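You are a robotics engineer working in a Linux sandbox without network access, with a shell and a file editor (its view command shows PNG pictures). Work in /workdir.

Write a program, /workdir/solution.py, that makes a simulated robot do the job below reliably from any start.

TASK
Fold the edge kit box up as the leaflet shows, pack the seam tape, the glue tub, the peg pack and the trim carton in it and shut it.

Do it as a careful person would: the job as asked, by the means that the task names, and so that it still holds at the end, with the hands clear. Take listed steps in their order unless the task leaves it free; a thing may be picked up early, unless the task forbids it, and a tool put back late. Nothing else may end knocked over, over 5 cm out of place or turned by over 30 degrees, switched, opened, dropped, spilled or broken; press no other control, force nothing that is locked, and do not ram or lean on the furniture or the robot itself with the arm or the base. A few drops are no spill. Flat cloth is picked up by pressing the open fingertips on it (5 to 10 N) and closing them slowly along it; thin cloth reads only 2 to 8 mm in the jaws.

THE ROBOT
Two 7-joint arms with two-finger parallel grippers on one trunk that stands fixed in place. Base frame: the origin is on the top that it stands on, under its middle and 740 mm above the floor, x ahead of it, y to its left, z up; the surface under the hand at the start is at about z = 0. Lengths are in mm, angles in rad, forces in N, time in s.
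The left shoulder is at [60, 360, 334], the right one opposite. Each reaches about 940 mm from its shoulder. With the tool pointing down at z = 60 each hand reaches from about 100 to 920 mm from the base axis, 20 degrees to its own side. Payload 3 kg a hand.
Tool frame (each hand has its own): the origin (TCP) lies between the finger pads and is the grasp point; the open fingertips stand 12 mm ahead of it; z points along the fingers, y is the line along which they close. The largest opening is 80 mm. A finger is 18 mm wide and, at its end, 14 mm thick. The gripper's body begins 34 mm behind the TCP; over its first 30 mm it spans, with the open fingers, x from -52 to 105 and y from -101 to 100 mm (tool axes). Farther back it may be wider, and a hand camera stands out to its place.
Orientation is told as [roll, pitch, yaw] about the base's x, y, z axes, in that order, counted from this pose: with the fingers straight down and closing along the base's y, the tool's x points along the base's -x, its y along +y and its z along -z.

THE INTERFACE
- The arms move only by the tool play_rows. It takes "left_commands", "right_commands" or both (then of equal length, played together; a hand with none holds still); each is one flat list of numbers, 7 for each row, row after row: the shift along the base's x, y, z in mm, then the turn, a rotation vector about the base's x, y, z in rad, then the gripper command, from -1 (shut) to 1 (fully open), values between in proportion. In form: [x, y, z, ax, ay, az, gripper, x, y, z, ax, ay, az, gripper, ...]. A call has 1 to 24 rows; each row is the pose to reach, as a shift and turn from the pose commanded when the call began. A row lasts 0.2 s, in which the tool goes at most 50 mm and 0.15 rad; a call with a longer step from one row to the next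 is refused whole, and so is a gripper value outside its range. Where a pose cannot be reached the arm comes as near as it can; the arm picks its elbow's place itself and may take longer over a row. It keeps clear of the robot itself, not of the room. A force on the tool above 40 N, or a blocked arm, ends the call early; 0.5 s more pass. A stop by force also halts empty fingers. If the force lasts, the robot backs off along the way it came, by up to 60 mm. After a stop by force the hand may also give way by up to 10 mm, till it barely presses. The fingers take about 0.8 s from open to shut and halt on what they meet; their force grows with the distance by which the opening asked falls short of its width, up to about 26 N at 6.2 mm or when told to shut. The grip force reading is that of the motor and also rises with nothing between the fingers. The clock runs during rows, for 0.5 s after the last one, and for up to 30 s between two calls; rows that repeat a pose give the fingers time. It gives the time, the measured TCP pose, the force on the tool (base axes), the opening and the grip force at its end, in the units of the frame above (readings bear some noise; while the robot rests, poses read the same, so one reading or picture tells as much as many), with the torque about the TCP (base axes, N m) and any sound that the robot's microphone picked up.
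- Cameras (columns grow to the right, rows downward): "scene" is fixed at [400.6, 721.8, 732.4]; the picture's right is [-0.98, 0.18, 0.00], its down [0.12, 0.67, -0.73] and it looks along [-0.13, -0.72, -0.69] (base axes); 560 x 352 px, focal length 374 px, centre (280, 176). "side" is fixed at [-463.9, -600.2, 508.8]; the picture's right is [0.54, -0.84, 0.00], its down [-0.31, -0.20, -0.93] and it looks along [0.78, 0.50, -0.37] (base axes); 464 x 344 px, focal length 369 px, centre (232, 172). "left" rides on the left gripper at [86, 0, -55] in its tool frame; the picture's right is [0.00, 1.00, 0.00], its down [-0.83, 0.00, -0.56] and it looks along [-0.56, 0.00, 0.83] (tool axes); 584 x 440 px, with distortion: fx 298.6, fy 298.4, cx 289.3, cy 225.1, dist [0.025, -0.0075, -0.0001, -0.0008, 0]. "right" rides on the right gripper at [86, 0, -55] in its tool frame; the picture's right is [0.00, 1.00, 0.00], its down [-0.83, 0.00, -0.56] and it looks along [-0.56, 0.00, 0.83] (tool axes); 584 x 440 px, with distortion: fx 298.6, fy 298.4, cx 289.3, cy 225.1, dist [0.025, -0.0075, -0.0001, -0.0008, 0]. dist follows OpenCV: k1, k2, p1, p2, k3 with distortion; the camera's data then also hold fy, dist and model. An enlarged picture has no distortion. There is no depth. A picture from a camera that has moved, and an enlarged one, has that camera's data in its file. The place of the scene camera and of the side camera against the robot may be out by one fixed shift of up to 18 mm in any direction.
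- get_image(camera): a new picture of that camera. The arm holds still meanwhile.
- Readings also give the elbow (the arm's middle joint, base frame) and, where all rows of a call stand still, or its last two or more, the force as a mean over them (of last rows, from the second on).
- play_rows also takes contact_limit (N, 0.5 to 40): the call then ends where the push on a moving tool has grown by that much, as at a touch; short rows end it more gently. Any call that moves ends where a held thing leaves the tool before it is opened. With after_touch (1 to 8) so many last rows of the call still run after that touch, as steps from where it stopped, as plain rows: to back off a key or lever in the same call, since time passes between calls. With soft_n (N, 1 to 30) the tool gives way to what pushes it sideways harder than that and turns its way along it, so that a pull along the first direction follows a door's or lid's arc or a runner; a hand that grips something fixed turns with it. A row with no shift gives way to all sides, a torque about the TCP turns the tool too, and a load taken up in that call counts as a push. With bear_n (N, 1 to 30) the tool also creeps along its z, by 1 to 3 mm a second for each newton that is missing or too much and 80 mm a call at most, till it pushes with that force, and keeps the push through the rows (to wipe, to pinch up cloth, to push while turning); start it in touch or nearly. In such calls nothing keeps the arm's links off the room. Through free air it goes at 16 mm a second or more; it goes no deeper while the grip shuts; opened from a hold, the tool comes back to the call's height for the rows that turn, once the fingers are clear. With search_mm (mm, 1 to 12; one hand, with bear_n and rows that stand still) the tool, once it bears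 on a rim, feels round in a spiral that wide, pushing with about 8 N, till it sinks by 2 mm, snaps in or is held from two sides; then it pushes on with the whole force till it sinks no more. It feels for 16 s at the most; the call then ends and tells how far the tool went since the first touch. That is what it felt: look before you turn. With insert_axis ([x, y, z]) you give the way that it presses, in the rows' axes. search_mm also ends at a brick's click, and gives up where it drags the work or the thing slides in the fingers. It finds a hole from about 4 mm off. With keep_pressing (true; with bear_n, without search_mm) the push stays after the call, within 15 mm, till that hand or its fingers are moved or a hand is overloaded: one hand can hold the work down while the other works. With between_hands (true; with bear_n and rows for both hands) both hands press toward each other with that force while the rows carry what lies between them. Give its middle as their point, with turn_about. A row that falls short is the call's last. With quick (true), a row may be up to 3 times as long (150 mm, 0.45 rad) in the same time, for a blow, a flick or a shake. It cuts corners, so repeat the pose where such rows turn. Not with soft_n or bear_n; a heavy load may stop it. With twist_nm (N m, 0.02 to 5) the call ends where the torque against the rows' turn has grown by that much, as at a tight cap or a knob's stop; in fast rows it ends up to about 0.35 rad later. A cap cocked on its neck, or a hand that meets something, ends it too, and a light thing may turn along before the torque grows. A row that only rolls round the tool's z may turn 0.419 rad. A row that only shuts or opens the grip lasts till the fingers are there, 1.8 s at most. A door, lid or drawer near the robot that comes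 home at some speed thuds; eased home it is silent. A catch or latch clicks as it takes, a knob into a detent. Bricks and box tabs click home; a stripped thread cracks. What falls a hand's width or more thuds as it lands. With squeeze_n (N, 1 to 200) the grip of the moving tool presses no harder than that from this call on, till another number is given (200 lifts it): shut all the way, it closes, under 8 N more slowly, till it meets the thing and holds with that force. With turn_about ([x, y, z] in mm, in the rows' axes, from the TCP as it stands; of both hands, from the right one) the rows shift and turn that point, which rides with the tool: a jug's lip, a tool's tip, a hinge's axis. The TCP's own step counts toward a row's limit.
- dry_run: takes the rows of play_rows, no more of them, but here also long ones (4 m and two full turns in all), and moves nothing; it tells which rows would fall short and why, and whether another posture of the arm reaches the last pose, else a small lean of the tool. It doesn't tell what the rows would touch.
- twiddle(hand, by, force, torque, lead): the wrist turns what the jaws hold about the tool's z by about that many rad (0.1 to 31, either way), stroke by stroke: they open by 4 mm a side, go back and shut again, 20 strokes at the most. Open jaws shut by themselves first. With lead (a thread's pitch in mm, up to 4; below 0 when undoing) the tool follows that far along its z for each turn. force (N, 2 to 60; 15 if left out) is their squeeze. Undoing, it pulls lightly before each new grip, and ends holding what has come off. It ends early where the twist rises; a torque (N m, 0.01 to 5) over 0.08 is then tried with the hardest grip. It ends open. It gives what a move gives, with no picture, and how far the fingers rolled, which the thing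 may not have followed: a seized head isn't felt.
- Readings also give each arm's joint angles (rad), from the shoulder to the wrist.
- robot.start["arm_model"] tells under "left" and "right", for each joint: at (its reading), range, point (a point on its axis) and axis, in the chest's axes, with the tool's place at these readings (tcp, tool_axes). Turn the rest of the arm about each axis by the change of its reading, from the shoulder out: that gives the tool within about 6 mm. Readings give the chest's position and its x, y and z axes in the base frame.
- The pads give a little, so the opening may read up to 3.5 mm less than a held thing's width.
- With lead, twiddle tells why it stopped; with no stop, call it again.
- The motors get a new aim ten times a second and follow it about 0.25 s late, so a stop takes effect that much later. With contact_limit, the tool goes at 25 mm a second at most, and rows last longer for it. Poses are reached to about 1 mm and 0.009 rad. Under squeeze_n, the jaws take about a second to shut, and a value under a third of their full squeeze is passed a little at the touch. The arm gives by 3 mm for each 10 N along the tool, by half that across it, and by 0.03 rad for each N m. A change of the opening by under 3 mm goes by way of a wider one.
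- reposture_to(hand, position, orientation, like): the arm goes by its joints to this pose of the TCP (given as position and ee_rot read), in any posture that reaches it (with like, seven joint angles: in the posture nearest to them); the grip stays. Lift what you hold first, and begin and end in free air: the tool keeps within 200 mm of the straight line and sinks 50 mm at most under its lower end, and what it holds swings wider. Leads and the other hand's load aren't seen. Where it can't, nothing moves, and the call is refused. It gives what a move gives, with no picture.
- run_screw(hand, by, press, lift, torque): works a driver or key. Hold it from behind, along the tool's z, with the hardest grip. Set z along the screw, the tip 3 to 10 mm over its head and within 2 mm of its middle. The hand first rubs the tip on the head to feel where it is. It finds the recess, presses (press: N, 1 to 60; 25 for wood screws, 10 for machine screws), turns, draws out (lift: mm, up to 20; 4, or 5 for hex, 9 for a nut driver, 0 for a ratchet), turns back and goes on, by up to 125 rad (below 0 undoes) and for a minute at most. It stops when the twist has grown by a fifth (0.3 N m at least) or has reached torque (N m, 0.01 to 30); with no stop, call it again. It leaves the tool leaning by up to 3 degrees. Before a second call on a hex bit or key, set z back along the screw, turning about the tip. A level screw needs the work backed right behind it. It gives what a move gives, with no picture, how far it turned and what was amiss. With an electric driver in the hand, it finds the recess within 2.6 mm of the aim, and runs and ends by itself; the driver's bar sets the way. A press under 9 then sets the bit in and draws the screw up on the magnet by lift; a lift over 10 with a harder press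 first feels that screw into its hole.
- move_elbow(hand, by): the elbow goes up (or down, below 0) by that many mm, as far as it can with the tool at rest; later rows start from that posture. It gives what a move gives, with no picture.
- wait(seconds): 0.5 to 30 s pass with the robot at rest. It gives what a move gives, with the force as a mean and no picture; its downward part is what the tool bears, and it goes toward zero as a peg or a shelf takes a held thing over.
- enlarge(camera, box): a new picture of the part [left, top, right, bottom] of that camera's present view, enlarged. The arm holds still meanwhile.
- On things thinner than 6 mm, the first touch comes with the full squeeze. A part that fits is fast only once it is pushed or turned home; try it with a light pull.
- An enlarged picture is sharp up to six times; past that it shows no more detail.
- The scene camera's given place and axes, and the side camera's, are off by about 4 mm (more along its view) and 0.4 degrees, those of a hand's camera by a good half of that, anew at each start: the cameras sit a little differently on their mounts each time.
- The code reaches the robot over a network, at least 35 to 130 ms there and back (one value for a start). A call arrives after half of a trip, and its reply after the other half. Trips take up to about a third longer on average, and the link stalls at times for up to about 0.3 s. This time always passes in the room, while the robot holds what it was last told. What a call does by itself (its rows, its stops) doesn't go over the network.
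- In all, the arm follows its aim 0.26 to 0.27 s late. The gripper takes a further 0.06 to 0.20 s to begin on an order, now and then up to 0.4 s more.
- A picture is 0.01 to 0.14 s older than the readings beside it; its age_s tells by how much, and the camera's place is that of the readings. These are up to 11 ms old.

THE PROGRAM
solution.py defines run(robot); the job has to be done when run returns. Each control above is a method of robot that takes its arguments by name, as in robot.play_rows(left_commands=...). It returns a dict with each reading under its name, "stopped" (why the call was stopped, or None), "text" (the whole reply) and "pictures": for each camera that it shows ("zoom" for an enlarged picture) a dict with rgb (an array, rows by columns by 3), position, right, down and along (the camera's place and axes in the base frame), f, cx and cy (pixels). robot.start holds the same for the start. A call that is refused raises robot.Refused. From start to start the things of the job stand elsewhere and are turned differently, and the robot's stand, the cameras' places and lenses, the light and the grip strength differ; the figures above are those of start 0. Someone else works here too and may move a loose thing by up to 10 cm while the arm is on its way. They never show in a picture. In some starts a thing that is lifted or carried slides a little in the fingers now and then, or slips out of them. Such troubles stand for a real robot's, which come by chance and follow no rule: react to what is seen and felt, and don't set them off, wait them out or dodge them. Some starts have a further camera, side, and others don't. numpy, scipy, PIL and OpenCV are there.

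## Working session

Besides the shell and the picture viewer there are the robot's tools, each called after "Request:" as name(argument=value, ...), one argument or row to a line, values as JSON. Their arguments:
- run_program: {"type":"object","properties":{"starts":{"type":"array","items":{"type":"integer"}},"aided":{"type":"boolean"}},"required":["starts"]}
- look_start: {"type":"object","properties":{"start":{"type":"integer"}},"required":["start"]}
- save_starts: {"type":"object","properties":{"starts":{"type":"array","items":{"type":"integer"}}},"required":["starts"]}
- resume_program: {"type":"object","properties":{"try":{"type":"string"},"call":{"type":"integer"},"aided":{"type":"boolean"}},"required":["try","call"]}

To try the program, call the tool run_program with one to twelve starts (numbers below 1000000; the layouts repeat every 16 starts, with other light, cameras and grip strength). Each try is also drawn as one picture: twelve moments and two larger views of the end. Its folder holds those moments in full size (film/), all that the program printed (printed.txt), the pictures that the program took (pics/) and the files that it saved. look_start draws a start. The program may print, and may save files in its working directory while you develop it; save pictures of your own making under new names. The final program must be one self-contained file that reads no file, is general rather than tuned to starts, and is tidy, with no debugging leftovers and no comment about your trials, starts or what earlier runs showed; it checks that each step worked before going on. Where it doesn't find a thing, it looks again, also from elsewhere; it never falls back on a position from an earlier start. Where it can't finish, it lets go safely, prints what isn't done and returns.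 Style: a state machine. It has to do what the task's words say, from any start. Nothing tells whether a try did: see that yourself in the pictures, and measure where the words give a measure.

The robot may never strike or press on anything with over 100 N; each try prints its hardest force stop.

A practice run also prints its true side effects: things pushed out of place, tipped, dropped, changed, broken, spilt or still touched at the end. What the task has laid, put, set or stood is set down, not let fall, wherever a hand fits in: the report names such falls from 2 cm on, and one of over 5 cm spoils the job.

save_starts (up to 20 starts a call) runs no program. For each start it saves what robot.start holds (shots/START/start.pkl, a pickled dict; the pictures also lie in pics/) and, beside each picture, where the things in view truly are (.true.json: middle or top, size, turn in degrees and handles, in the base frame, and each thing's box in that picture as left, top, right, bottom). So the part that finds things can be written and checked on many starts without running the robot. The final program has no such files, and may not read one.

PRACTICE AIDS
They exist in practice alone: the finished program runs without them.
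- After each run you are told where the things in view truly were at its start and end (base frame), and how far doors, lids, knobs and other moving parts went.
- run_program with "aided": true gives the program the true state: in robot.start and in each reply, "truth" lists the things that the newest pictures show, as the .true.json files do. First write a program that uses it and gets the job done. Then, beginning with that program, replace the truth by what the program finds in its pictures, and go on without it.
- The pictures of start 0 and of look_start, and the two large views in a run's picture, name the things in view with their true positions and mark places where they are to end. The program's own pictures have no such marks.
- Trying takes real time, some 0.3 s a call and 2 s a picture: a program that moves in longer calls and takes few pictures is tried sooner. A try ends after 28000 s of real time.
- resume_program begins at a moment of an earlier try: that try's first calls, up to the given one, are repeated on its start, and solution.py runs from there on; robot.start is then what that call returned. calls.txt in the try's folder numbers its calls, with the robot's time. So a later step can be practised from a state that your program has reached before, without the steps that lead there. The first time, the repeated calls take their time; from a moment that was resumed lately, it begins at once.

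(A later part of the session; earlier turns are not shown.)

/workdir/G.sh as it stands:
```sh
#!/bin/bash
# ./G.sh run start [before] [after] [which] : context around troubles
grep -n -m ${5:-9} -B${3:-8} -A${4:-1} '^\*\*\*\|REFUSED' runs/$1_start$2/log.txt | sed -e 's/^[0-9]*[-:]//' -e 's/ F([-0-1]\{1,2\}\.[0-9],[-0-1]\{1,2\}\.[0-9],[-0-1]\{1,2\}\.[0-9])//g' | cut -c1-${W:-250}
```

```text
truly, at the end (base frame, mm): edge kit box middle [263.0, 3.0, 2.0], turned 30.0 degrees; seam tape middle [250.0, -604.0, 10.0], turned 39.0 degrees; edge kit box inside top [262.0, 5.0, 3.0], turned 30.0 degrees; glue tub middle [450.0, -432.0, 12.0], turned -145.0 degrees; peg pack middle [375.0, -612.0, 11.0], turned -171.0 degrees; trim carton middle [339.0, -497.0, 10.0], turned -145.0 degrees; edge kit box inner wall middle [325.0, -106.0, 51.0], turned to 1.5 degrees (shut 90.0, open 0.0); edge kit box right back ear middle [296.0, 143.0, 25.0], turned to -16.5 degrees (shut 90.0, open 0.0); edge kit box wall top middle [325.0, -107.0, 24.0], turned to 67.7 degrees (shut 90.0, open 0.0); edge kit box left front ear middle [252.0, -98.0, 28.0], turned to 81.3 degrees (shut 90.0, open 0.0); edge kit box front wall middle [314.0, -87.0, 11.0], turned to 22.7 degrees (shut 90.0, open 0.0); edge kit box right side middle [341.0, 48.0, 26.0], turned to 81.8 degrees (shut 90.0, open 0.0); edge kit box right front ear middle [362.0, -43.0, 30.0], turned to 66.8 degrees (shut 90.0, open 0.0); edge kit box right lid wing middle [246.0, 236.0, 2.0], turned to 0.1 degrees (shut 90.0, open 0.0); edge kit box back wall middle [210.0, 96.0, 2.0], turned to 0.0 degrees (shut 90.0, open 0.0); edge kit box left side middle [186.0, -40.0, 26.0], turned to 86.2 degrees (shut 90.0, open 0.0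)
truly, parts that move: edge kit box right side turns from 90 (shut) to 0 (open) degrees: 0 at the start, 0 to 148.9 on the way, 81.8 at the end; edge kit box right back ear turns from 90 (shut) to 0 (open) degrees: 0 at the start, -36.8 to 0.1 on the way, -16.5 at the end; edge kit box right front ear turns from 90 (shut) to 0 (open) degrees: -0 at the start, -36.9 to 141.4 on the way, 66.8 at the end; edge kit box right lid wing turns from 90 (shut) to 0 (open) degrees: 0 at the start, 0 to 0.1 on the way, 0.1 at the end; edge kit box front wall turns from 90 (shut) to 0 (open) degrees: -0 at the start, -0 to 47.8 on the way, 22.7 at the end; edge kit box wall top turns from 90 (shut) to 0 (open) degrees: -0 at the start, -0 to 117.6 on the way, 67.7 at the end; edge kit box inner wall turns from 90 (shut) to 0 (open) degrees: 0 at the start, -2.7 to 11.4 on the way, 1.5 at the end; edge kit box left front ear turns from 90 (shut) to 0 (open) degrees: -0 at the start, -30.5 to 141.3 on the way, 81.3 at the end
Could not roll and lock the front wall: stopped in row 4 (right hand): the force on the tool passed its limit at 43 N (the readings are from after the stop); the commanded pose is now the measured one.
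Could not roll and lock the front wall: stopped in row 4 (right hand): the force on the tool passed its limit at 40 N (the readings are from after the stop); the commanded pose is now the measured one.
Could not roll and lock the front wall: stopped in row 5 (right hand): the force on the tool passed its limit at 42 N (the readings are from after the stop); the commanded pose is now the measured one.
Could not roll and lock the front wall: stopped in row 5 (right hand): the force on the tool passed its limit at 48 N (the readings are from after the stop); the commanded pose is now the measured one.
Not done: roll and lock the front wall, turn in the back ears, crease the flap, crease the left wing, crease the right wing, lift the lid, raise the back wall, pack the seam tape, pack the glue tub, pack the peg pack, pack the trim carton, shut the lid.

start 215: the program ran to its end; ended at 604 s after 306 calls; force stops 4, the hardest at 43 N; side effects: none; picture: runs/075_start215/film.png
truly, at the start (base frame, mm): edge kit box middle [325.0, 174.0, 2.0], turned 36.0 degrees; seam tape middle [364.0, -192.0, 10.0], turned -130.0 degrees; edge kit box inside top [324.0, 175.0, 3.0], turned 36.0 degrees; glue tub middle [245.0, -118.0, 12.0], turned 60.0 degrees; peg pack middle [118.0, -54.0, 11.0], turned 159.0 degrees; trim carton middle [212.0, -17.0, 10.0], turned 72.0 degrees; box leaflet middle [608.0, 180.0, 133.0], turned -90.0 degrees; fabric bolt middle [464.0, -380.0, 20.0], turned -89.0 degrees; edge kit box right front ear middle [478.0, 153.0, 2.0], turned to -0.0 degrees (shut 90.0, open 0.0); edge kit box right side middle [414.0, 240.0, 2.0], turned to 0.0 degrees (shut 90.0, open 0.0); edge kit box inner wall middle [420.0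, 44.0, 2.0], turned to 0.0 degrees (shut 90.0, open 0.0); edge kit box wall top middle [404.0, 66.0, 2.0], turned to -0.0 degrees (shut 90.0, open 0.0); edge kit box front wall middle [388.0, 88.0, 2.0], turned to -0.0 degrees (shut 90.0, open 0.0); edge kit box right back ear middle [351.0, 325.0, 2.0], turned to 0.0 degrees (shut 90.0, open 0.0)
truly, at the end (base frame, mm): edge kit box middle [278.0, 8.0, 2.0], turned 27.0 degrees; seam tape middle [456.0, -271.0, 10.0], turned -129.0 degrees; edge kit box inside top [278.0, 10.0, 3.0], turned 27.0 degrees; glue tub middle [484.0, -207.0, 12.0], turned 60.0 degrees; peg pack middle [560.0, -237.0, 11.0], turned 90.0 degrees; trim carton middle [496.0, -136.0, 10.0], turned 90.0 degrees; edge kit box inner wall middle [325.0, -82.0, 59.0], turned to 45.4 degrees (shut 90.0, open 0.0); edge kit box wall top middle [332.0, -96.0, 38.0], turned to 44.9 degrees (shut 90.0, open 0.0); edge kit box right back ear middle [316.0, 146.0, 25.0], turned to -14.5 degrees (shut 90.0, open 0.0); edge kit box left front ear middle [262.0, -93.0, 30.0], turned to 81.7 degrees (shut 90.0, open 0.0); edge kit box front wall middle [324.0, -80.0, 18.0], turned to 42.6 degrees (shut 90.0, open 0.0); edge kit box right side middle [358.0, 50.0, 26.0], turned to 82.0 degrees (shut 90.0, open 0.0); edge kit box right lid wing middle [272.0, 242.0, 2.0], turned to 0.9 degrees (shut 90.0, open 0.0); edge kit box right front ear middle [371.0, -38.0, 30.0], turned to 78.9 degrees (shut 90.0, open 0.0); edge kit box back wall middle [230.0, 103.0, 2.0], turned to -0.1 degrees (shut 90.0, open 0.0); edge kit box lid middle [184.0, 193.0, 2.0], turned to 0.1 degrees (shut 90.0, open 0.0)
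truly, parts that move: edge kit box right front ear turns from 90 (shut) to 0 (open) degrees: -0 at the start, -32.7 to 140.6 on the way, 78.9 at the end; edge kit box right side turns from 90 (shut) to 0 (open) degrees: 0 at the start, 0 to 147.9 on the way, 82 at the end; edge kit box inner wall turns from 90 (shut) to 0 (open) degrees: 0 at the start, 0 to 67 on the way, 45.4 at the end; edge kit box wall top turns from 90 (shut) to 0 (open) degrees: -0 at the start, -0 to 93.8 on the way, 44.9 at the end; edge kit box front wall turns from 90 (shut) to 0 (open) degrees: -0 at the start, -0 to 80.5 on the way, 42.6 at the end; edge kit box right back ear turns from 90 (shut) to 0 (open) degrees: 0 at the start, -32.7 to 0.1 on the way, -14.5 at the end; edge kit box left front ear turns from 90 (shut) to 0 (open) degrees: -0 at the start, -29.1 to 141.5 on the way, 81.7 at the end; edge kit box left side turns from 90 (shut) to 0 (open) degrees: 0 at the start, 0 to 147.1 on the way, 82.4 at the end
Could not clear the table: stopped in row 6 (right hand): the held thing left the tool; the commanded pose is now the measured one.
Could not roll and lock the front wall: stopped in row 5 (right hand): the force on the tool passed its limit at 43 N (the readings are from after the stop); the commanded pose is now the measured one.
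Could not roll and lock the front wall: stopped in row 5 (right hand): the force on the tool passed its limit at 40 N (the readings are from after the stop); the commanded pose is now the measured one.
Could not roll and lock the front wall: stopped in row 1 (right hand): the force on the tool passed its limit at 40 N (the readings are from after the stop); the commanded pose is now the measured one.
Could not roll and lock the front wall: stopped in row 5 (right hand): the force on the tool passed its limit at 40 N (the readings are from after the stop) (hand on the other arm); the commanded pose is now the measured one.
Not done: roll and lock the front wall, turn in the back ears, crease the flap, crease the left wing, crease the right wing, lift the lid, raise the back wall, pack the seam tape, pack the glue tub, pack the peg pack, pack the trim carton, shut the lid.

start 216: the program ran to its end; ended at 780 s after 390 calls; force stops 4, the hardest at 63 N; side effects: none; picture: runs/075_start216/film.png
truly, at the start (base frame, mm): edge kit box middle [211.0, 160.0, 2.0], turned 6.0 degrees; seam tape middle [334.0, -270.0, 10.0], turned -30.0 degrees; edge kit box inside top [210.0, 161.0, 3.0], turned 6.0 degrees; glue tub middle [98.0, -51.0, 12.0], turned 179.0 degrees; peg pack middle [213.0, -150.0, 11.0], turned 180.0 degrees; trim carton middle [59.0, -200.0, 10.0], turned -179.0 degrees; box leaflet middle [567.0, 170.0, 133.0], turned -90.0 degrees; fabric bolt middle [414.0, -430.0, 20.0], turned -89.0 degrees; edge kit box right side middle [321.0, 172.0, 2.0], turned to 0.0 degrees (shut 90.0, open 0.0)
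truly, at the end (base frame, mm): edge kit box middle [290.0, 13.0, 2.0], turned 29.0 degrees; seam tape middle [424.0, -321.0, 10.0], turned -30.0 degrees; edge kit box inside top [289.0, 15.0, 3.0], turned 29.0 degrees; glue tub middle [472.0, -232.0, 12.0], turned 167.0 degrees; peg pack middle [504.0, -309.0, 11.0], turned -90.0 degrees; trim carton middle [552.0, -219.0, 10.0], turned -90.0 degrees; edge kit box inner wall middle [339.0, -77.0, 60.0], turned to 42.4 degrees (shut 90.0, open 0.0); edge kit box right back ear middle [325.0, 152.0, 25.0], turned to -16.0 degrees (shut 90.0, open 0.0); edge kit box wall top middle [347.0, -90.0, 39.0], turned to 44.2 degrees (shut 90.0, open 0.0); edge kit box left front ear middle [277.0, -88.0, 28.0], turned to 81.8 degrees (shut 90.0, open 0.0); edge kit box front wall middle [338.0, -74.0, 18.0], turned to 43.0 degrees (shut 90.0, open 0.0); edge kit box right side middle [369.0, 56.0, 26.0], turned to 82.5 degrees (shut 90.0, open 0.0); edge kit box right lid wing middle [278.0, 246.0, 2.0], turned to 0.8 degrees (shut 90.0, open 0.0); edge kit box back wall middle [239.0, 106.0, 2.0], turned to 0.1 degrees (shut 90.0, open 0.0); edge kit box right front ear middle [384.0, -31.0, 30.0], turned to 79.4 degrees (shut 90.0, open 0.0); edge kit box lid middle [191.0, 195.0, 2.0], turned to -0.1 degrees (shut 90.0, open 0.0)
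truly, parts that move: edge kit box right side turns from 90 (shut) to 0 (open) degrees: 0 at the start, 0 to 148.7 on the way, 82.5 at the end; edge kit box right front ear turns from 90 (shut) to 0 (open) degrees: -0 at the start, -36.1 to 141.4 on the way, 79.4 at the end; edge kit box right back ear turns from 90 (shut) to 0 (open) degrees: 0 at the start, -36 to 0.2 on the way, -16 at the end; edge kit box front wall turns from 90 (shut) to 0 (open) degrees: -0 at the start, -0 to 80.3 on the way, 43 at the end; edge kit box wall top turns from 90 (shut) to 0 (open) degrees: -0 at the start, -0 to 93 on the way, 44.2 at the end; edge kit box inner wall turns from 90 (shut) to 0 (open) degrees: 0 at the start, 0 to 68.9 on the way, 42.4 at the end; edge kit box back wall turns from 90 (shut) to 0 (open) degrees: -0 at the start, -0.7 to 3.2 on the way, 0.1 at the end; edge kit box right lid wing turns from 90 (shut) to 0 (open) degrees: 0 at the start, 0 to 0.8 on the way, 0.8 at the end
Could not clear the table: stopped in row 8 (right hand): the held thing left the tool; the commanded pose is now the measured one.
Could not roll and lock the front wall: stopped in row 5 (right hand): the force on the tool passed its limit at 46 N (the readings are from after the stop); the commanded pose is now the measured one.
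Could not roll and lock the front wall: stopped in row 5 (right hand): the force on the tool passed its limit at 40 N (the readings are from after the stop); the commanded pose is now the measured one.
Could not roll and lock the front wall: stopped in row 5 (right hand): the force on the tool passed its limit at 40 N (the readings are from after the stop) (hand on the other arm); the commanded pose is now the measured one.
Could not roll and lock the front wall: stopped in row 4 (left hand): the force on the tool passed its limit at 63 N (the readings are from after the stop) (hand on the other arm); the commanded pose is now the measured one.
Not done: roll and lock the front wall, turn in the back ears, crease the flap, crease the left wing, crease the right wing, lift the lid, raise the back wall, pack the seam tape, pack the glue tub, pack the peg pack, pack the trim carton, shut the lid.

start 218: the program ran to its end; ended at 669 s after 350 calls; force stops 0; side effects: none; picture: runs/075_start218/film.png
truly, at the start (base frame, mm): edge kit box middle [215.0, 172.0, 2.0], turned -2.0 degrees; seam tape middle [43.0, -121.0, 10.0], turned 37.0 degrees; edge kit box inside top [215.0, 174.0, 3.0], turned -2.0 degrees; glue tub middle [254.0, -109.0, 12.0], turned -107.0 degrees; peg pack middle [298.0, -269.0, 11.0], turned -113.0 degrees; trim carton middle [3.0, -223.0, 10.0], turned 152.0 degrees; box leaflet middle [520.0, 246.0, 133.0], turned -80.0 degrees; fabric bolt middle [414.0, -430.0, 20.0], turned -89.0 degrees; edge kit box right side middle [326.0, 169.0, 2.0], turned to 0.0 degrees (shut 90.0, open 0.0); edge kit box right back ear middle [329.0, 275.0, 2.0], turned to 0.0 degrees (shut 90.0, open 0.0); edge kit box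 right front ear middle [322.0, 61.0, 2.0], turned to -0.0 degrees (shut 90.0, open 0.0)
truly, at the end (base frame, mm): edge kit box middle [268.0, -14.0, 2.0], turned 28.0 degrees; seam tape middle [544.0, -322.0, 10.0], turned 37.0 degrees; edge kit box inside top [267.0, -12.0, 3.0], turned 28.0 degrees; glue tub middle [388.0, -332.0, 12.0], turned -107.0 degrees; peg pack middle [463.0, -311.0, 11.0], turned -91.0 degrees; trim carton middle [476.0, -223.0, 10.0], turned 90.0 degrees; edge kit box inner wall middle [329.0, -130.0, 42.0], turned to 30.0 degrees (shut 90.0, open 0.0); edge kit box right back ear middle [306.0, 124.0, 25.0], turned to -18.3 degrees (shut 90.0, open 0.0); edge kit box left front ear middle [254.0, -115.0, 28.0], turned to 80.6 degrees (shut 90.0, open 0.0); edge kit box wall top middle [329.0, -130.0, 15.0], turned to 50.1 degrees (shut 90.0, open 0.0); edge kit box front wall middle [317.0, -107.0, 7.0], turned to 12.6 degrees (shut 90.0, open 0.0); edge kit box right front ear middle [360.0, -59.0, 29.0], turned to 81.5 degrees (shut 90.0, open 0.0); edge kit box right lid wing middle [260.0, 220.0, 2.0], turned to 0.1 degrees (shut 90.0, open 0.0); edge kit box right side middle [347.0, 28.0, 26.0], turned to 83.9 degrees (shut 90.0, open 0.0); box leaflet middle [520.0, 246.0, 133.0], turned -80.0 degrees; edge kit box left side middle [190.0, -54.0, 26.0], turned to 86.3 degrees (shut 90.0, open 0.0)
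truly, parts that move: edge kit box right side turns from 90 (shut) to 0 (open) degrees: 0 at the start, 0 to 149.7 on the way, 83.9 at the end; edge kit box right back ear turns from 90 (shut) to 0 (open) degrees: 0 at the start, -40.1 to 0.3 on the way, -18.3 at the end; edge kit box right front ear turns from 90 (shut) to 0 (open) degrees: -0 at the start, -40.1 to 141.4 on the way, 81.5 at the end; edge kit box front wall turns from 90 (shut) to 0 (open) degrees: -0 at the start, -0 to 86.8 on the way, 12.6 at the end; edge kit box wall top turns from 90 (shut) to 0 (open) degrees: -0 at the start, -0 to 92.8 on the way, 50.1 at the end; edge kit box back wall turns from 90 (shut) to 0 (open) degrees: -0 at the start, -3.3 to 3.1 on the way, -0 at the end; edge kit box inner wall turns from 90 (shut) to 0 (open) degrees: 0 at the start, 0 to 61.6 on the way, 30 at the end; edge kit box right lid wing turns from 90 (shut) to 0 (open) degrees: 0 at the start, 0 to 0.1 on the way, 0.1 at the end
Could not clear the table: the peg pack is not between the fingers.
Could not roll and lock the front wall: a pose is out of reach.
Could not roll and lock the front wall: the inner wall does not close up to the front wall.
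Could not roll and lock the front wall: the finger finds no edge.
Could not roll and lock the front wall: the inner wall does not close up to the front wall.
Not done: roll and lock the front wall, turn in the back ears, crease the flap, crease the left wing, crease the right wing, lift the lid, raise the back wall, pack the seam tape, pack the glue tub, pack the peg pack, pack the trim carton, shut the lid.

start 219: the program ran to its end; ended at 1368 s after 709 calls; force stops 3, the hardest at 40 N; side effects: none; picture: runs/075_start219/film.png
truly, at the start (base frame, mm): edge kit box middle [210.0, 52.0, 2.0], turned 14.0 degrees; seam tape middle [384.0, -320.0, 10.0], turned 88.0 degrees; edge kit box inside top [210.0, 54.0, 3.0], turned 14.0 degrees; glue tub middle [221.0, -271.0, 12.0], turned 27.0 degrees; peg pack middle [321.0, -193.0, 11.0], turned -77.0 degrees; trim carton middle [433.0, -158.0, 10.0], turned -101.0 degrees; fabric bolt middle [464.0, -480.0, 20.0], turned -89.0 degrees; box leaflet middle [579.0, 142.0, 133.0], turned -98.0 degrees; edge kit box right front ear middle [343.0, -26.0, 2.0], turned to -0.0 degrees (shut 90.0, open 0.0); edge kit box right side middle [318.0, 78.0, 2.0], turned to 0.0 degrees (shut 90.0, open 0.0); edge kit box right back ear middle [293.0, 181.0, 2.0], turned to 0.0 degrees (shut 90.0, open 0.0); edge kit box front wall middle [235.0, -51.0, 2.0], turned to -0.0 degrees (shut 90.0, open 0.0); edge kit box wall top middle [242.0, -78.0, 2.0], turned to -0.0 degrees (shut 90.0, open 0.0); edge kit box inner wall middle [248.0, -105.0, 2.0], turned to 0.0 degrees (shut 90.0, open 0.0)
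truly, at the end (base frame, mm): edge kit box middle [317.0, -56.0, 2.0], turned -10.0 degrees; seam tape middle [372.0, -22.0, 13.0], turned 81.0 degrees; edge kit box inside top [317.0, -54.0, 3.0], turned -10.0 degrees; glue tub middle [301.0, -5.0, 15.0], turned 18.0 degrees; peg pack middle [319.0, -78.0, 14.0], turned -100.0 degrees; trim carton middle [452.0, -280.0, 10.0], turned -90.0 degrees; edge kit box lid flap middle [351.0, 150.0, 170.0], turned to 61.0 degrees (shut 90.0, open 0.0); edge kit box left lid wing middle [261.0, 111.0, 107.0], turned to 89.9 degrees (shut 90.0, open 0.0); edge kit box lid middle [344.0, 109.0, 93.0], turned to 9.1 degrees (shut 90.0, open 0.0); edge kit box right lid wing middle [423.0, 83.0, 107.0], turned to 90.3 degrees (shut 90.0, open 0.0); edge kit box wall top middle [304.0, -133.0, 51.0], turned to 89.4 degrees (shut 90.0, open 0.0); edge kit box front wall middle [303.0, -136.0, 26.0], turned to 89.4 degrees (shut 90.0, open 0.0); edge kit box inner wall middle [304.0, -129.0, 26.0], turned to 89.8 degrees (shut 90.0, open 0.0); edge kit box right front ear middle [360.0, -143.0, 26.0], turned to 89.6 degrees (shut 90.0, open 0.0); edge kit box left front ear middle [248.0, -124.0, 25.0], turned to 89.6 degrees (shut 90.0, open 0.0); edge kit box right side middle [402.0, -70.0, 26.0], turned to 90.0 degrees (shut 90.0, open 0.0)
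truly, parts that move: edge kit box right front ear turns from 90 (shut) to 0 (open) degrees: -0 at the start, -31.7 to 140.3 on the way, 89.6 at the end; edge kit box right side turns from 90 (shut) to 0 (open) degrees: 0 at the start, 0 to 147.7 on the way, 90 at the end; edge kit box right back ear turns from 90 (shut) to 0 (open) degrees: 0 at the start, -31.7 to 157 on the way, 91 at the end; edge kit box front wall turns from 90 (shut) to 0 (open) degrees: -0 at the start, -0 to 90.5 on the way, 89.4 at the end; edge kit box wall top turns from 90 (shut) to 0 (open) degrees: -0 at the start, -0 to 93.6 on the way, 89.4 at the end; edge kit box inner wall turns from 90 (shut) to 0 (open) degrees: 0 at the start, 0 to 111 on the way, 89.8 at the end; edge kit box right lid wing turns from 90 (shut) to 0 (open) degrees: 0 at the start, 0 to 155.4 on the way, 90.3 at the end; edge kit box back wall turns from 90 (shut) to 0 (open) degrees: -0 at the start, -0.4 to 90.6 on the way, 41.2 at the end
Could not roll and lock the front wall: stopped in row 5 (right hand): the force on the tool passed its limit at 40 N (the readings are from after the stop); the commanded pose is now the measured one.
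Could not roll and lock the front wall: stopped in row 5 (left hand): the force on the tool passed its limit at 40 N (the readings are from after the stop); the commanded pose is now the measured one.
Could not roll and lock the front wall: stopped in row 5 (right hand): the force on the tool passed its limit at 40 N (the readings are from after the stop); the commanded pose is now the measured one.
Could not pack the seam tape: a finger came down on the seam tape.
Could not pack the peg pack: a finger came down on the peg pack.
Could not pack the peg pack: a finger came down on the peg pack.
Could not pack the peg pack: a finger came down on the peg pack.
Could not pack the peg pack: a finger came down on the peg pack.
Not done: pack the peg pack, pack the trim carton, shut the lid.

start 220: the program ran to its end; ended at 630 s after 321 calls; force stops 0; side effects: none; picture: runs/075_start220/film.png
truly, at the start (base frame, mm): edge kit box middle [260.0, 119.0, 2.0], turned 7.0 degrees; seam tape middle [296.0, -119.0, 10.0], turned 83.0 degrees; edge kit box inside top [260.0, 121.0, 3.0], turned 7.0 degrees; glue tub middle [201.0, -141.0, 12.0], turned -148.0 degrees; peg pack middle [296.0, -269.0, 11.0], turned 31.0 degrees; trim carton middle [390.0, -175.0, 10.0], turned -171.0 degrees; box leaflet middle [572.0, 102.0, 133.0], turned -87.0 degrees; fabric bolt middle [464.0, -430.0, 20.0], turned -89.0 degrees; edge kit box right side middle [371.0, 132.0, 2.0], turned to 0.0 degrees (shut 90.0, open 0.0); edge kit box right front ear middle [383.0, 26.0, 2.0], turned to -0.0 degrees (shut 90.0, open 0.0)
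truly, at the end (base frame, mm): edge kit box middle [266.0, -11.0, 2.0], turned 27.0 degrees; seam tape middle [420.0, -326.0, 10.0], turned 83.0 degrees; edge kit box inside top [265.0, -9.0, 3.0], turned 27.0 degrees; glue tub middle [580.0, -307.0, 12.0], turned -148.0 degrees; peg pack middle [480.0, -220.0, 11.0], turned 90.0 degrees; trim carton middle [499.0, -310.0, 10.0], turned -90.0 degrees; edge kit box inner wall middle [326.0, -128.0, 42.0], turned to 29.5 degrees (shut 90.0, open 0.0); edge kit box right back ear middle [306.0, 127.0, 25.0], turned to -18.5 degrees (shut 90.0, open 0.0); edge kit box left front ear middle [251.0, -111.0, 28.0], turned to 81.1 degrees (shut 90.0, open 0.0); edge kit box wall top middle [326.0, -127.0, 15.0], turned to 50.2 degrees (shut 90.0, open 0.0); edge kit box front wall middle [315.0, -105.0, 7.0], turned to 12.3 degrees (shut 90.0, open 0.0); edge kit box right front ear middle [357.0, -55.0, 29.0], turned to 83.6 degrees (shut 90.0, open 0.0); edge kit box right lid wing middle [260.0, 223.0, 2.0], turned to 0.1 degrees (shut 90.0, open 0.0); edge kit box right side middle [346.0, 30.0, 26.0], turned to 82.9 degrees (shut 90.0, open 0.0); edge kit box back wall middle [218.0, 84.0, 2.0], turned to -0.1 degrees (shut 90.0, open 0.0); edge kit box left side middle [188.0, -51.0, 26.0], turned to 86.7 degrees (shut 90.0, open 0.0)
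truly, parts that move: edge kit box right side turns from 90 (shut) to 0 (open) degrees: 0 at the start, 0 to 149.8 on the way, 82.9 at the end; edge kit box right front ear turns from 90 (shut) to 0 (open) degrees: -0 at the start, -40.7 to 145 on the way, 83.6 at the end; edge kit box right back ear turns from 90 (shut) to 0 (open) degrees: 0 at the start, -40.6 to 0.2 on the way, -18.5 at the end; edge kit box back wall turns from 90 (shut) to 0 (open) degrees: -0 at the start, -2.8 to 3 on the way, -0.1 at the end; edge kit box front wall turns from 90 (shut) to 0 (open) degrees: -0 at the start, -0 to 86.6 on the way, 12.3 at the end; edge kit box right lid wing turns from 90 (shut) to 0 (open) degrees: 0 at the start, 0 to 0.1 on the way, 0.1 at the end; edge kit box wall top turns from 90 (shut) to 0 (open) degrees: -0 at the start, -0 to 92.5 on the way, 50.2 at the end; edge kit box inner wall turns from 90 (shut) to 0 (open) degrees: 0 at the start, 0 to 60.7 on the way, 29.5 at the end
Could not clear the table: the peg pack is not between the fingers.
Could not roll and lock the front wall: a pose is out of reach.
Could not roll and lock the front wall: the inner wall does not close up to the front wall.
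Could not roll and lock the front wall: the inner wall does not close up to the front wall.
Could not roll and lock the front wall: the inner wall does not close up to the front wall.
Not done: roll and lock the front wall, turn in the back ears, crease the flap, crease the left wing, crease the right wing, lift the lid, raise the back wall, pack the seam tape, pack the glue tub, pack the peg pack, pack the trim carton, shut the lid.

start 223: the program ran to its end; ended at 206 s after 134 calls; force stops 0; side effects: none; picture: runs/075_start223/film.png
truly, at the start (base frame, mm): edge kit box middle [322.0, 178.0, 2.0], turned 14.0 degrees; seam tape middle [213.0, -56.0, 10.0], turned -52.0 degrees; edge kit box inside top [322.0, 179.0, 3.0], turned 14.0 degrees; glue tub middle [260.0, -336.0, 12.0], turned -139.0 degrees; peg pack middle [398.0, -298.0, 11.0], turned 68.0 degrees; trim carton middle [288.0, -187.0, 10.0], turned -101.0 degrees; box leaflet middle [597.0, 165.0, 133.0], turned -92.0 degrees; edge kit box right front ear middle [457.0, 101.0, 2.0], turned to -0.0 degrees (shut 90.0, open 0.0); fabric bolt middle [464.0, -480.0, 20.0], turned -89.0 degrees; edge kit box right side middle [430.0, 205.0, 2.0], turned to 0.0 degrees (shut 90.0, open 0.0); edge kit box inner wall middle [363.0, 21.0, 2.0], turned to 0.0 degrees (shut 90.0, open 0.0); edge kit box wall top middle [356.0, 48.0, 2.0], turned to -0.0 degrees (shut 90.0, open 0.0); edge kit box front wall middle [349.0, 75.0, 2.0], turned to -0.0 degrees (shut 90.0, open 0.0); edge kit box right back ear middle [404.0, 308.0, 2.0], turned to 0.0 degrees (shut 90.0, open 0.0); edge kit box left front ear middle [242.0, 46.0, 2.0], turned to -0.0 degrees (shut 90.0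, open 0.0)
truly, at the end (base frame, mm): edge kit box middle [322.0, 178.0, 2.0], turned 14.0 degrees; seam tape middle [460.0, -365.0, 10.0], turned -52.0 degrees; edge kit box inside top [322.0, 179.0, 3.0], turned 14.0 degrees; glue tub middle [260.0, -336.0, 12.0], turned -139.0 degrees; peg pack middle [373.0, -361.0, 11.0], turned 90.0 degrees; trim carton middle [212.0, -134.0, 10.0], turned -88.0 degrees; edge kit box left side middle [215.0, 150.0, 2.0], turned to 0.0 degrees (shut 90.0, open 0.0); edge kit box front wall middle [349.0, 75.0, 2.0], turned to -0.0 degrees (shut 90.0, open 0.0); edge kit box back wall middle [296.0, 281.0, 2.0], turned to -0.0 degrees (shut 90.0, open 0.0); edge kit box right side middle [430.0, 205.0, 2.0], turned to 0.0 degrees (shut 90.0, open 0.0); edge kit box wall top middle [356.0, 48.0, 2.0], turned to -0.0 degrees (shut 90.0, open 0.0); edge kit box left front ear middle [242.0, 46.0, 2.0], turned to -0.0 degrees (shut 90.0, open 0.0); edge kit box left back ear middle [189.0, 252.0, 2.0], turned to 0.0 degrees (shut 90.0, open 0.0); edge kit box inner wall middle [363.0, 21.0, 2.0], turned to 0.0 degrees (shut 90.0, open 0.0); edge kit box right front ear middle [457.0, 101.0, 2.0], turned to -0.0 degrees (shut 90.0, open 0.0); edge kit box right back ear middle [404.0, 308.0, 2.0], turned to 0.0 degrees (shut 90.0, open 0.0)
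truly, parts that move: edge kit box right front ear turns from 90 (shut) to 0 (open) degrees: -0 at the start, -0 to -0 on the way, -0 at the end; edge kit box right side turns from 90 (shut) to 0 (open) degrees: 0 at the start, 0 to 0 on the way, 0 at the end; edge kit box inner wall turns from 90 (shut) to 0 (open) degrees: 0 at the start, 0 to 0 on the way, 0 at the end; edge kit box wall top turns from 90 (shut) to 0 (open) degrees: -0 at the start, -0 to -0 on the way, -0 at the end; edge kit box front wall turns from 90 (shut) to 0 (open) degrees: -0 at the start, -0 to -0 on the way, -0 at the end; edge kit box right back ear turns from 90 (shut) to 0 (open) degrees: 0 at the start, 0 to 0 on the way, 0 at the end; edge kit box left front ear turns from 90 (shut) to 0 (open) degrees: -0 at the start, -0 to -0 on the way, -0 at the end; edge kit box back wall turns from 90 (shut) to 0 (open) degrees: -0 at the start, -0 to -0 on the way, -0 at the end
Could not clear the table: the trim carton is not between the fingers.
Could not clear the table: a pose is out of reach.
Could not clear the table: a pose is out of reach.
Could not clear the table: a pose is out of reach.
Not done: clear the table, fold up the left side, fold up the right side, turn in the right front ear, turn in the left front ear, roll and lock the front wall, turn in the back ears, crease the flap, crease the left wing, crease the right wing, lift the lid, raise the back wall, pack the seam tape, pack the glue tub, pack the peg pack, pack the trim carton, shut the lid.
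```

```bash
cd /workdir && diff tmp/src_071/50_folding.py src/50_folding.py | head -60; W=190 ./G.sh 075 220 14 1 2 | tail -22
```

```text
67a68,71
> def on_top(box, y, z):
>     return box.put((-15, y, z), box.tool(-90, 28, 90), 40)
> 
> 
170c174,175
<         yaw, roll = math.degrees(2.7 / rake.half), math.degrees(2.3 / rake.half) - 0.5
---
>         rise = max(4.5, length / 14)
>         yaw, roll = math.degrees(2.7 / rake.half), math.degrees(0.51 * rise / rake.half) - 0.5
177c182
<         spot = rake.where(1, arms.pose(hand)) + (0, 0, 4.5)
---
>         spot = rake.where(1, arms.pose(hand)) + (0, 0, rise)
182c187
<         angle = math.degrees(4.5 / length)
---
>         angle = math.degrees(rise / length)
305a311
>         arms.travel(left=ASIDE['left'])
386c392
<                 if sum(stage[:2]) > wall + lid - 15]
---
>                 if sum(stage[:2]) > min(110, wall + lid - 15)]
402c408
<         self.bench.expect('back wall', 25, 95)
---
>         self.bench.expect('back wall', 18, 95)
404,405c410,411
<     def shut_lid(self):
<         """Swing the lid over, steer its flap in behind the front wall and press the lid down."""
---
>     def tuck_flap(self):
>         """Swing the lid over and steer its flap in behind the front wall. Gives the place of the box."""
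418,420d423
<         def on_top(y, z):
<             return box.put((-15, y, z), box.tool(-90, 28, 90), 40)
< 
436,437c439,440
<         arms.move('left', at_back(100, 36), at_back(100, 100), on_top(18, 96), step=20)
<         arms.move('left', on_top(12, 72), on_top(9, 56), step=3)
---
>         arms.move('left', at_back(100, 36), at_back(100, 100), on_top(box, 18, 96), step=20)
>         arms.move('left', on_top(box, 12, 72), on_top(box, 11, 66), step=3)
439a443,453
>         return box
> 
>     def shut_lid(self):
>         """The flap has to spring against the front wall before the lid goes down, or it lands on what is packed."""
>         arms, bench, box = self.arms, self.bench, self.bench.box
>         if bench.angle('back wall') + bench.angle('lid') < 165:
>             box = self.tuck_flap()
>         else:
>             arms.travel(left=on_top(box, 11, 100))
>         arms.settle('left', on_top(box, 11, 66), step=10)
>         arms.move('left', on_top(box, 9, 55), step=2)
440a455
>         blocked = arms.force('left')[2] > 6
443c458
<         if bench.angle('back wall') + bench.angle('lid') < 174:
47 t78 grasp:2<take:9   R(297.7,-265.2,35.6) w55.9 |  
48 t80 grasp:3<take:9   R(293.8,-268.0,7.3) w55.9 |  
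49 t84 grasp:5<take:9   R(293.7,-268.0,7.0) w0.1 |  
*** TROUBLE in clear the table: the peg pack is not between the fingers
50 t86 let_go:14<recover:1   R(-6.2,-385.7,48.3) w0.1 |  (260.0,119.0,7.0)
-
236 t443 lift_edge:11<roll_front:19   L(-34.4,52.5,4.0) F(1.6,3.9,23.7) w0.0 R(-5.7,-198.6,1.4) w80.1 |  (273.2,-18.3,27.1) touch
237 t444 lift_edge:13<roll_front:19   L(-34.4,52.5,4.0) F(0.5,3.8,23.8) w0.0 R(-6.1,-197.6,1.3) F(0.7,-6.4,0.0) w80.1 |  (273.2,-18.3,27.1)
238 t447 lift_edge:15<roll_front:19   L(-34.3,52.4,4.0) F(1.2,3.0,23.2) w0.0 R(-5.5,-196.1,4.0) F(-0.9,-5.1,1.0) w80.1 | WT=1 FW=3 (273.1,-18.3,27.0)
239 t448 lift_edge:18<roll_front:19   L(-34.3,52.4,4.0) F(-0.0,4.3,23.6) w0.0 R(-5.8,-196.9,4.7) F(1.5,-7.9,0.9) w80.1 |  (273.1,-17.8,27.3)
240 t450 lift_edge:22<roll_front:19   L(-34.3,52.5,4.0) F(0.4,3.8,24.2) w0.0 R(-5.6,-196.1,11.5) F(2.3,-5.9,0.1) w80.1 | IW=3 WT=3 FW=5 (273.1,-17.9,27.3)
241 t452 lift_edge:22<roll_front:19   L(-34.3,52.4,4.0) F(0.3,4.6,23.9) w0.0 R(-5.6,-191.5,31.4) F(1.1,-3.7,1.5) w80.1 | IW=7 WT=8 FW=12 (273.1,-17.9,27.3)
242 t455 lift_edge:22<roll_front:19   L(-34.3,52.2,4.0) F(1.4,4.5,23.8) w0.0 R(-5.9,-184.8,49.6) F(-1.1,-2.7,0.1) w80.1 | IW=9 WT=10 FW=19 (273.0,-17.8,27.3)
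243 t460 roll_front:23<fold_front:4   L(-34.1,52.2,4.0) F(-0.4,3.7,23.1) w0.0 R(7.8,-112.8,82.7) w80.0 | IW=12 WT=75 FW=49 LS=85 LFE=83 RS=86 (272.8,-17.9,27.4)
244 t464 roll_front:23<fold_front:4   L(-34.0,52.4,4.0) F(0.7,3.3,23.2) w0.0 R(54.1,-88.8,44.5) F(-2.2,-0.5,4.5) w80.1 | RFE=95 WT=92 FW=80 LS=90 RS=90 LFE=99 (273.1,-18.1,27.5)
245 t467 roll_front:24<fold_front:4   L(-34.1,52.2,4.0) F(0.4,3.8,24.1) w0.0 R(55.8,-73.6,45.5) F(-0.4,-2.7,4.5) w49.3 | RFE=89 IW=14 LFE=89 (273.0,-17.9,27.5)
246 t468 roll_front:26<fold_front:4   L(-34.0,52.2,4.0) F(-0.4,2.3,22.3) w0.0 R(56.1,-72.3,40.0) F(-0.2,-1.1,9.2) w46.5 | WT=80 IW=38 FW=81 (273.0,-18.0,27.5)
247 t470 roll_front:27<fold_front:4   L(-34.5,51.8,3.9) F(0.2,1.6,25.3) w0.0 R(54.9,-69.8,25.5) F(0.2,2.1,1.7) w36.4 | IW=61 FW=86 (273.1,-18.2,27.1)
248 t472 roll_front:29<fold_front:4   L(-49.5,90.5,40.2) w0.0 | IW=56 WT=82 (274.3,-21.0,26.8)
249 t473 roll_front:30<fold_front:4   L(-38.4,90.0,47.9) w79.7 ql(1.29,0.21,-0.12,2.99,-0.01,-0.31,-1.43) qr(1.01,0.34,-0.15,2.61,0.27,0.21,-3.02) |  (274.3,-21.0,26.8) row 2: the arm would 
*** TROUBLE in roll and lock the front wall: a pose is out of reach
250 t474 let_go:14<recover:1   L(-38.5,90.1,47.8) w79.7 R(55.5,-67.3,25.0) w37.0 ql(1.29,0.21,-0.12,2.99,-0.01,-0.31,-1.43) qr(1.01,0.34,-0.15,2.61,0.27,0.21,-3.02) |  (274.3,-21.0,26.8) row
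```

```bash
cd /workdir && W=190 ./G.sh 075 214 14 1 1 | tail -17; cat G.sh V.sh
```

```text
208 t399 lift_edge:10<roll_front:19   L(-33.9,51.2,4.1) F(1.8,1.2,22.5) w0.0 R(-6.3,-201.8,1.0) F(-0.3,-0.1,2.5) w80.0 |  (273.1,-17.3,27.5)
209 t400 lift_edge:10<roll_front:19   L(-33.9,51.2,4.0) F(2.6,1.7,25.5) w0.0 R(-7.6,-201.6,0.9) w79.9 |  (273.1,-17.3,27.5)
210 t401 lift_edge:11<roll_front:19   L(-33.9,51.2,4.0) F(1.6,1.4,26.0) w0.0 R(-7.3,-202.6,0.9) w80.0 |  (273.1,-17.3,27.5) touch
211 t403 lift_edge:13<roll_front:19   L(-33.9,51.2,4.0) F(1.7,2.1,25.2) w0.0 R(-6.8,-198.2,0.8) F(-0.2,-2.4,2.4) w80.0 |  (273.1,-17.3,27.5)
212 t405 lift_edge:15<roll_front:19   L(-34.0,51.1,4.0) F(0.4,2.5,26.1) w0.0 R(-6.5,-196.1,3.9) F(0.3,-7.6,0.3) w79.9 | IW=1 WT=1 FW=3 (272.9,-17.3,27.4)
213 t406 lift_edge:18<roll_front:19   L(-34.0,51.2,4.0) F(0.1,2.9,25.2) w0.0 R(-6.5,-196.8,4.1) F(1.0,-7.8,0.7) w80.0 |  (273.0,-17.0,27.6)
214 t408 lift_edge:22<roll_front:19   L(-34.1,51.0,4.0) F(0.9,2.4,25.5) w0.0 R(-6.1,-196.2,10.7) F(-0.5,-6.7,0.1) w79.9 | IW=3 WT=3 FW=5 (273.1,-16.7,27.5)
215 t410 lift_edge:22<roll_front:19   L(-34.4,50.8,4.0) F(1.3,3.1,25.0) w0.0 R(-5.8,-192.0,30.1) F(-0.5,-4.4,-0.4) w79.9 | IW=7 WT=8 FW=11 (273.0,-16.6,27.4)
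216 t413 lift_edge:22<roll_front:19   L(-34.4,50.8,4.0) F(1.6,2.2,25.9) w0.0 R(-5.6,-184.6,48.6) w80.0 | IW=8 WT=10 FW=20 (273.0,-16.7,27.3)
217 t418 roll_front:23<fold_front:4   L(-33.8,50.9,4.0) F(0.7,2.7,25.0) w0.0 R(7.3,-112.8,82.4) w79.8 | IW=11 WT=76 FW=48 LS=85 RFE=83 RS=85 (272.6,-16.7,27.6)
218 t422 roll_front:23<fold_front:4   L(-33.7,51.0,4.0) F(0.4,2.0,25.4) w0.0 R(53.5,-89.5,42.9) F(-0.9,-3.2,2.2) w79.6 | RFE=82 IW=2 FW=25 WT=58 (272.7,-16.8,27.8)
219 t425 roll_front:24<fold_front:4   L(-34.0,50.7,4.0) F(0.8,3.3,25.3) w0.0 R(53.6,-78.9,47.4) F(-2.2,-9.6,10.7) w51.7 | RFE=91 IW=4 WT=107 FW=44 LFE=91 (272.8,-16.0,28.1)
220 t426 roll_front:26<fold_front:4   L(-34.1,51.0,4.0) F(0.7,4.4,26.9) w0.0 R(53.9,-79.5,43.8) F(-5.1,-12.9,19.5) w48.0 | RFE=93 IW=-2 WT=116 LS=88 RS=89 LFE=94 (273.1,-15.8,28.2)
221 t427 roll_front:27<fold_front:4   L(-32.9,39.9,6.1) F(0.1,0.3,6.8) w0.0 R(53.0,-95.6,40.3) w39.6 | RFE=82 IW=4 WT=98 FW=26 LS=87 RS=87 LFE=82 (266.9,-5.3,29.7) STOP stopped in row 4 (rig
*** TROUBLE in roll and lock the front wall: stopped in row 4 (right hand): the force on the tool passed its limit at 43 N (the readings are from after the stop); the commanded pose is now t
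222 t429 let_go:14<recover:1   L(-30.6,39.1,44.2) w0.0 | RFE=75 IW=2 WT=74 FW=22 RS=86 (261.6,2.1,30.1)
#!/bin/bash
# ./G.sh run start [before] [after] [which] : context around troubles
grep -n -m ${5:-9} -B${3:-8} -A${4:-1} '^\*\*\*\|REFUSED' runs/$1_start$2/log.txt | sed -e 's/^[0-9]*[-:]//' -e 's/ F([-0-1]\{1,2\}\.[0-9],[-0-1]\{1,2\}\.[0-9],[-0-1]\{1,2\}\.[0-9])//g' | cut -c1-${W:-250}
#!/bin/bash
# ./V.sh RUN START 'from' 'to' : compact log
sed -n "/$3/,/${4:-=== END}/p" runs/$1_start$2/log.txt | grep -v "look:2\|hold_down:2\|lift_edge:\(8\|9\|12\|14\|17\)<\|dry \[\]" | sed -e 's/ F([-0-1]\{1,2\}\.[0-9],[-0-1]\{1,2\}\.[0-9],[-0-1]\{1,2\}\.[0-9])//g' -e 's/<[a-z_]*:[0-9]*//' -e 's/ t[0-9]* / /' -e 's/\.[0-9]\([,)]\)/\1/g' -e 's/ pic .*//' -e 's/ [LR]BE=90\/[0-9]*//g' | cut -c1-${W:-170}
```

```bash
cd /workdir && for s in 208 210 212 215 216 219; do echo "## $s"; awk '/=== roll and lock/{f=1} f{print} /\*\*\* TROUBLE in roll/{if(f)exit}' runs/075_start$s/log.txt | grep -E "lift_edge:22|roll_front:2[3-9]|roll_front:3|lock_front" | tail -n +3 | sed -e 's/ L([^)]*) F([^)]*) w0.0//' -e 's/<[a-z_]*:[0-9]*//' -e 's/ t[0-9]* / /' -e 's/ q[lr]([^)]*)//g'| cut -c1-135; done
```

```text
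## 208
254 lift_edge:22   L(-35.8,50.4,3.9) F(0.6,5.0,26.0) w0.3 R(-8.0,-184.7,49.3) F(0.5,-4.0,-0.6) w79.7 | IW=8 WT=10 FW=20 (272.9,-18.5,27
255 roll_front:23   L(-36.0,50.4,3.9) F(0.5,3.9,25.9) w0.3 R(5.5,-112.7,82.7) F(-0.9,-1.0,2.1) w79.8 | IW=12 WT=72 FW=52 LS=86 RFE=83 R
256 roll_front:23   L(-36.0,50.0,3.9) F(0.0,3.8,25.8) w0.3 R(52.4,-88.8,44.2) F(-2.0,-0.8,4.8) w80.0 | RFE=97 WT=88 FW=85 LS=89 RS=89 L
257 roll_front:24   L(-35.9,50.3,3.9) F(-0.3,3.3,24.5) w0.3 R(53.2,-73.0,44.9) F(0.7,-0.4,3.6) w49.4 | RFE=91 WT=94 IW=9 LFE=91 (273.1,
258 roll_front:26   L(-35.9,50.1,3.9) F(0.9,3.6,25.3) w0.3 R(53.5,-71.7,38.3) F(-0.1,-0.8,6.5) w45.7 | RFE=89 WT=88 IW=29 LFE=89 (273.0
259 roll_front:27   L(-35.8,50.1,3.9) F(-0.0,3.3,25.7) w0.3 R(53.0,-70.6,25.7) F(0.4,1.6,2.0) w36.5 | IW=42 WT=96 FW=88 (273.1,-18.6,27
260 roll_front:29   L(-51.5,90.0,40.3) w0.3 R(53.3,-67.2,25.4) F(-0.3,1.3,3.0) w36.0 | IW=39 (274.9,-21.8,26.9)
261 roll_front:30   L(-44.3,89.9,45.7) F(0.3,-0.1,-1.2) w79.7 R(53.4,-67.1,25.4) F(0.1,0.5,3.5) w36.0 |  (274.9,-21.8,26.9) row 2: the 
## 210
235 lift_edge:22   R(-7.1,-184.3,49.2) F(1.6,-1.2,-0.3) w79.9 | IW=9 WT=10 FW=20 (272.8,-18.0,27.2)
236 roll_front:23   R(6.8,-111.9,81.6) F(2.0,-1.7,1.0) w79.9 | IW=12 WT=74 FW=50 LS=85 RFE=83 LFE=83 RS=85 (272.9,-18.4,27.2)
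237 roll_front:23   R(53.6,-90.4,44.5) F(-1.0,-0.6,3.8) w79.9 | RFE=96 WT=93 FW=78 LS=90 RS=90 LFE=96 (272.8,-18.2,27.2)
238 roll_front:24   R(54.8,-74.4,45.9) F(-0.2,-0.1,4.3) w54.8 | RFE=94 IW=13 LFE=94 (272.9,-18.4,27.3)
239 roll_front:26   R(55.0,-72.2,39.0) F(-1.0,0.5,10.4) w46.7 | WT=77 IW=43 FW=80 RS=91 (273.0,-18.0,27.1)
240 roll_front:27   R(54.1,-71.0,24.1) F(1.0,3.7,2.3) w36.1 | RFE=90 IW=69 FW=86 WT=75 LFE=90 (273.2,-18.4,27.1)
241 roll_front:29   L(-51.1,89.9,40.3) w0.0 R(55.0,-67.8,24.0) F(-0.4,0.2,2.0) w35.9 | IW=63 WT=78 (274.8,-21.7,26.6)
242 roll_front:30   L(-33.6,90.5,52.9) F(0.1,-1.2,-0.8) w80.0 |  (274.8,-21.8,26.6) row 2: the arm would meet the other arm; short by 1
## 212
262 lift_edge:22   R(-7.0,-184.8,49.1) F(-1.3,-1.0,-1.2) w79.6 | IW=8 WT=9 FW=21 (272.7,-17.7,27.2)
263 roll_front:23   R(7.2,-112.3,83.2) F(1.4,-1.4,0.9) w79.7 | IW=12 WT=74 FW=49 LS=85 (273.0,-17.7,27.2)
264 roll_front:23   R(54.5,-91.0,48.2) F(-4.7,-6.5,12.9) w78.9 | RFE=98 WT=92 IW=20 FW=62 LS=89 RS=90 LFE=98 (273.0,-17.9,27.4)
265 roll_front:24   R(56.7,-76.4,48.4) F(0.3,-6.7,11.7) w53.4 | RFE=109 IW=31 WT=82 FW=65 LFE=108 (272.8,-17.9,27.3)
266 roll_front:26   R(57.8,-72.7,46.2) F(-1.0,-2.8,22.7) w52.7 | RFE=114 IW=38 WT=76 FW=70 LS=92 RS=92 LFE=113 (272.9,-17.9,27.2)
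267 roll_front:27   R(58.5,-71.8,45.5) F(-0.2,-1.1,1.6) w45.5 | RFE=99 IW=54 WT=62 FW=76 LS=88 RS=91 LFE=90 (273.2,-17.6,27.5) STOP sto
## 215
231 lift_edge:22   L(-34.3,52.0,3.8) F(-1.4,2.7,25.6) w0.1 R(-6.9,-183.7,52.0) F(0.2,-1.5,-1.3) w80.2 | IW=8 WT=10 FW=21 (273.0,-17.3,2
232 roll_front:23   L(-34.3,51.8,3.8) F(-0.7,4.4,26.3) w0.1 R(6.4,-111.8,82.8) F(0.6,-2.0,1.1) w80.2 | IW=13 WT=74 FW=50 LS=85 RFE=82 R
233 roll_front:23   L(-34.3,51.9,3.8) F(-1.2,3.2,25.8) w0.1 R(53.7,-89.1,46.3) F(-1.7,-3.2,8.7) w79.5 | RFE=98 WT=94 IW=14 FW=70 LS=90 
234 roll_front:24   L(-34.4,52.1,3.8) F(-1.4,2.3,25.5) w0.1 R(54.3,-75.1,47.7) F(-2.7,-2.0,10.1) w50.0 | IW=18 WT=91 (273.4,-17.2,27.6)
235 roll_front:26   L(-34.5,51.8,3.8) F(-1.2,2.5,24.9) w0.1 R(54.7,-72.1,43.4) F(-5.4,0.5,18.4) w46.9 | RFE=101 IW=42 WT=74 FW=75 LS=92
236 roll_front:27   L(-35.4,51.7,5.9) F(1.1,0.1,8.4) w0.1 R(53.9,-68.9,39.9) F(-0.7,0.1,2.0) w53.8 | RFE=89 IW=67 WT=55 FW=76 LS=89 RS=
## 216
284 lift_edge:22   R(-7.7,-184.0,51.8) F(0.2,-1.3,-0.5) w80.1 | IW=9 WT=10 FW=20 (271.2,-17.2,27.5)
285 roll_front:23   R(6.7,-111.6,81.9) F(-0.1,-0.6,1.1) w79.6 | IW=11 WT=76 FW=50 LS=86 RFE=83 LFE=84 RS=85 (271.2,-17.2,27.5)
286 roll_front:23   R(52.6,-88.5,46.7) F(-3.0,-3.3,10.1) w80.0 | RFE=99 WT=93 IW=16 FW=69 LS=90 RS=90 LFE=97 (271.3,-17.1,27.6)
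287 roll_front:24   R(54.0,-76.2,48.2) F(-4.4,-4.3,10.6) w49.8 | IW=19 WT=90 (271.3,-17.1,27.6)
288 roll_front:26   R(54.1,-72.6,43.7) F(-5.9,-0.4,21.0) w46.6 | RFE=102 IW=44 WT=73 FW=74 LS=92 RS=92 LFE=101 (271.4,-17.3,27.5)
289 roll_front:27   R(53.6,-70.8,41.2) F(-0.8,-0.8,1.4) w44.3 | RFE=89 IW=65 WT=57 FW=78 LS=90 RS=89 LFE=89 (271.8,-16.8,27.8) STOP sto
## 219
217 lift_edge:22   R(-7.6,-184.4,49.7) F(-0.0,-0.9,-1.3) w79.6 | IW=8 WT=9 FW=20 (271.9,-16.4,27.4)
218 roll_front:23   R(6.4,-112.1,82.1) F(0.6,-0.8,1.6) w79.5 | IW=13 WT=73 FW=51 LS=85 RFE=83 LFE=83 RS=84 (271.9,-16.5,27.2)
219 roll_front:23   R(53.0,-89.2,43.9) F(-1.3,-0.3,4.0) w79.6 | RFE=98 WT=92 FW=82 IW=11 LS=90 RS=90 LFE=96 (271.9,-16.3,27.3)
220 roll_front:24   R(53.2,-73.8,44.6) F(1.1,1.6,2.7) w51.3 | RFE=89 WT=94 LFE=89 (272.0,-16.3,27.3)
221 roll_front:26   R(54.7,-71.8,38.5) F(-1.4,2.4,6.0) w46.7 | WT=85 IW=33 (271.9,-16.6,27.2)
222 roll_front:27   R(54.4,-71.1,25.6) F(-0.4,2.7,2.2) w37.4 | IW=54 WT=86 FW=87 (272.0,-16.5,27.3)
223 roll_front:29   L(-51.1,90.3,41.1) w0.0 | IW=50 WT=89 (273.1,-21.6,26.7)
224 roll_front:30   L(-3.2,98.1,82.1) F(1.5,1.4,1.7) w79.5 !left.body-hand 6 !right.body-hand 5 | IW=46 (280.7,-20.5,27.2) tilt1 STOP s
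```

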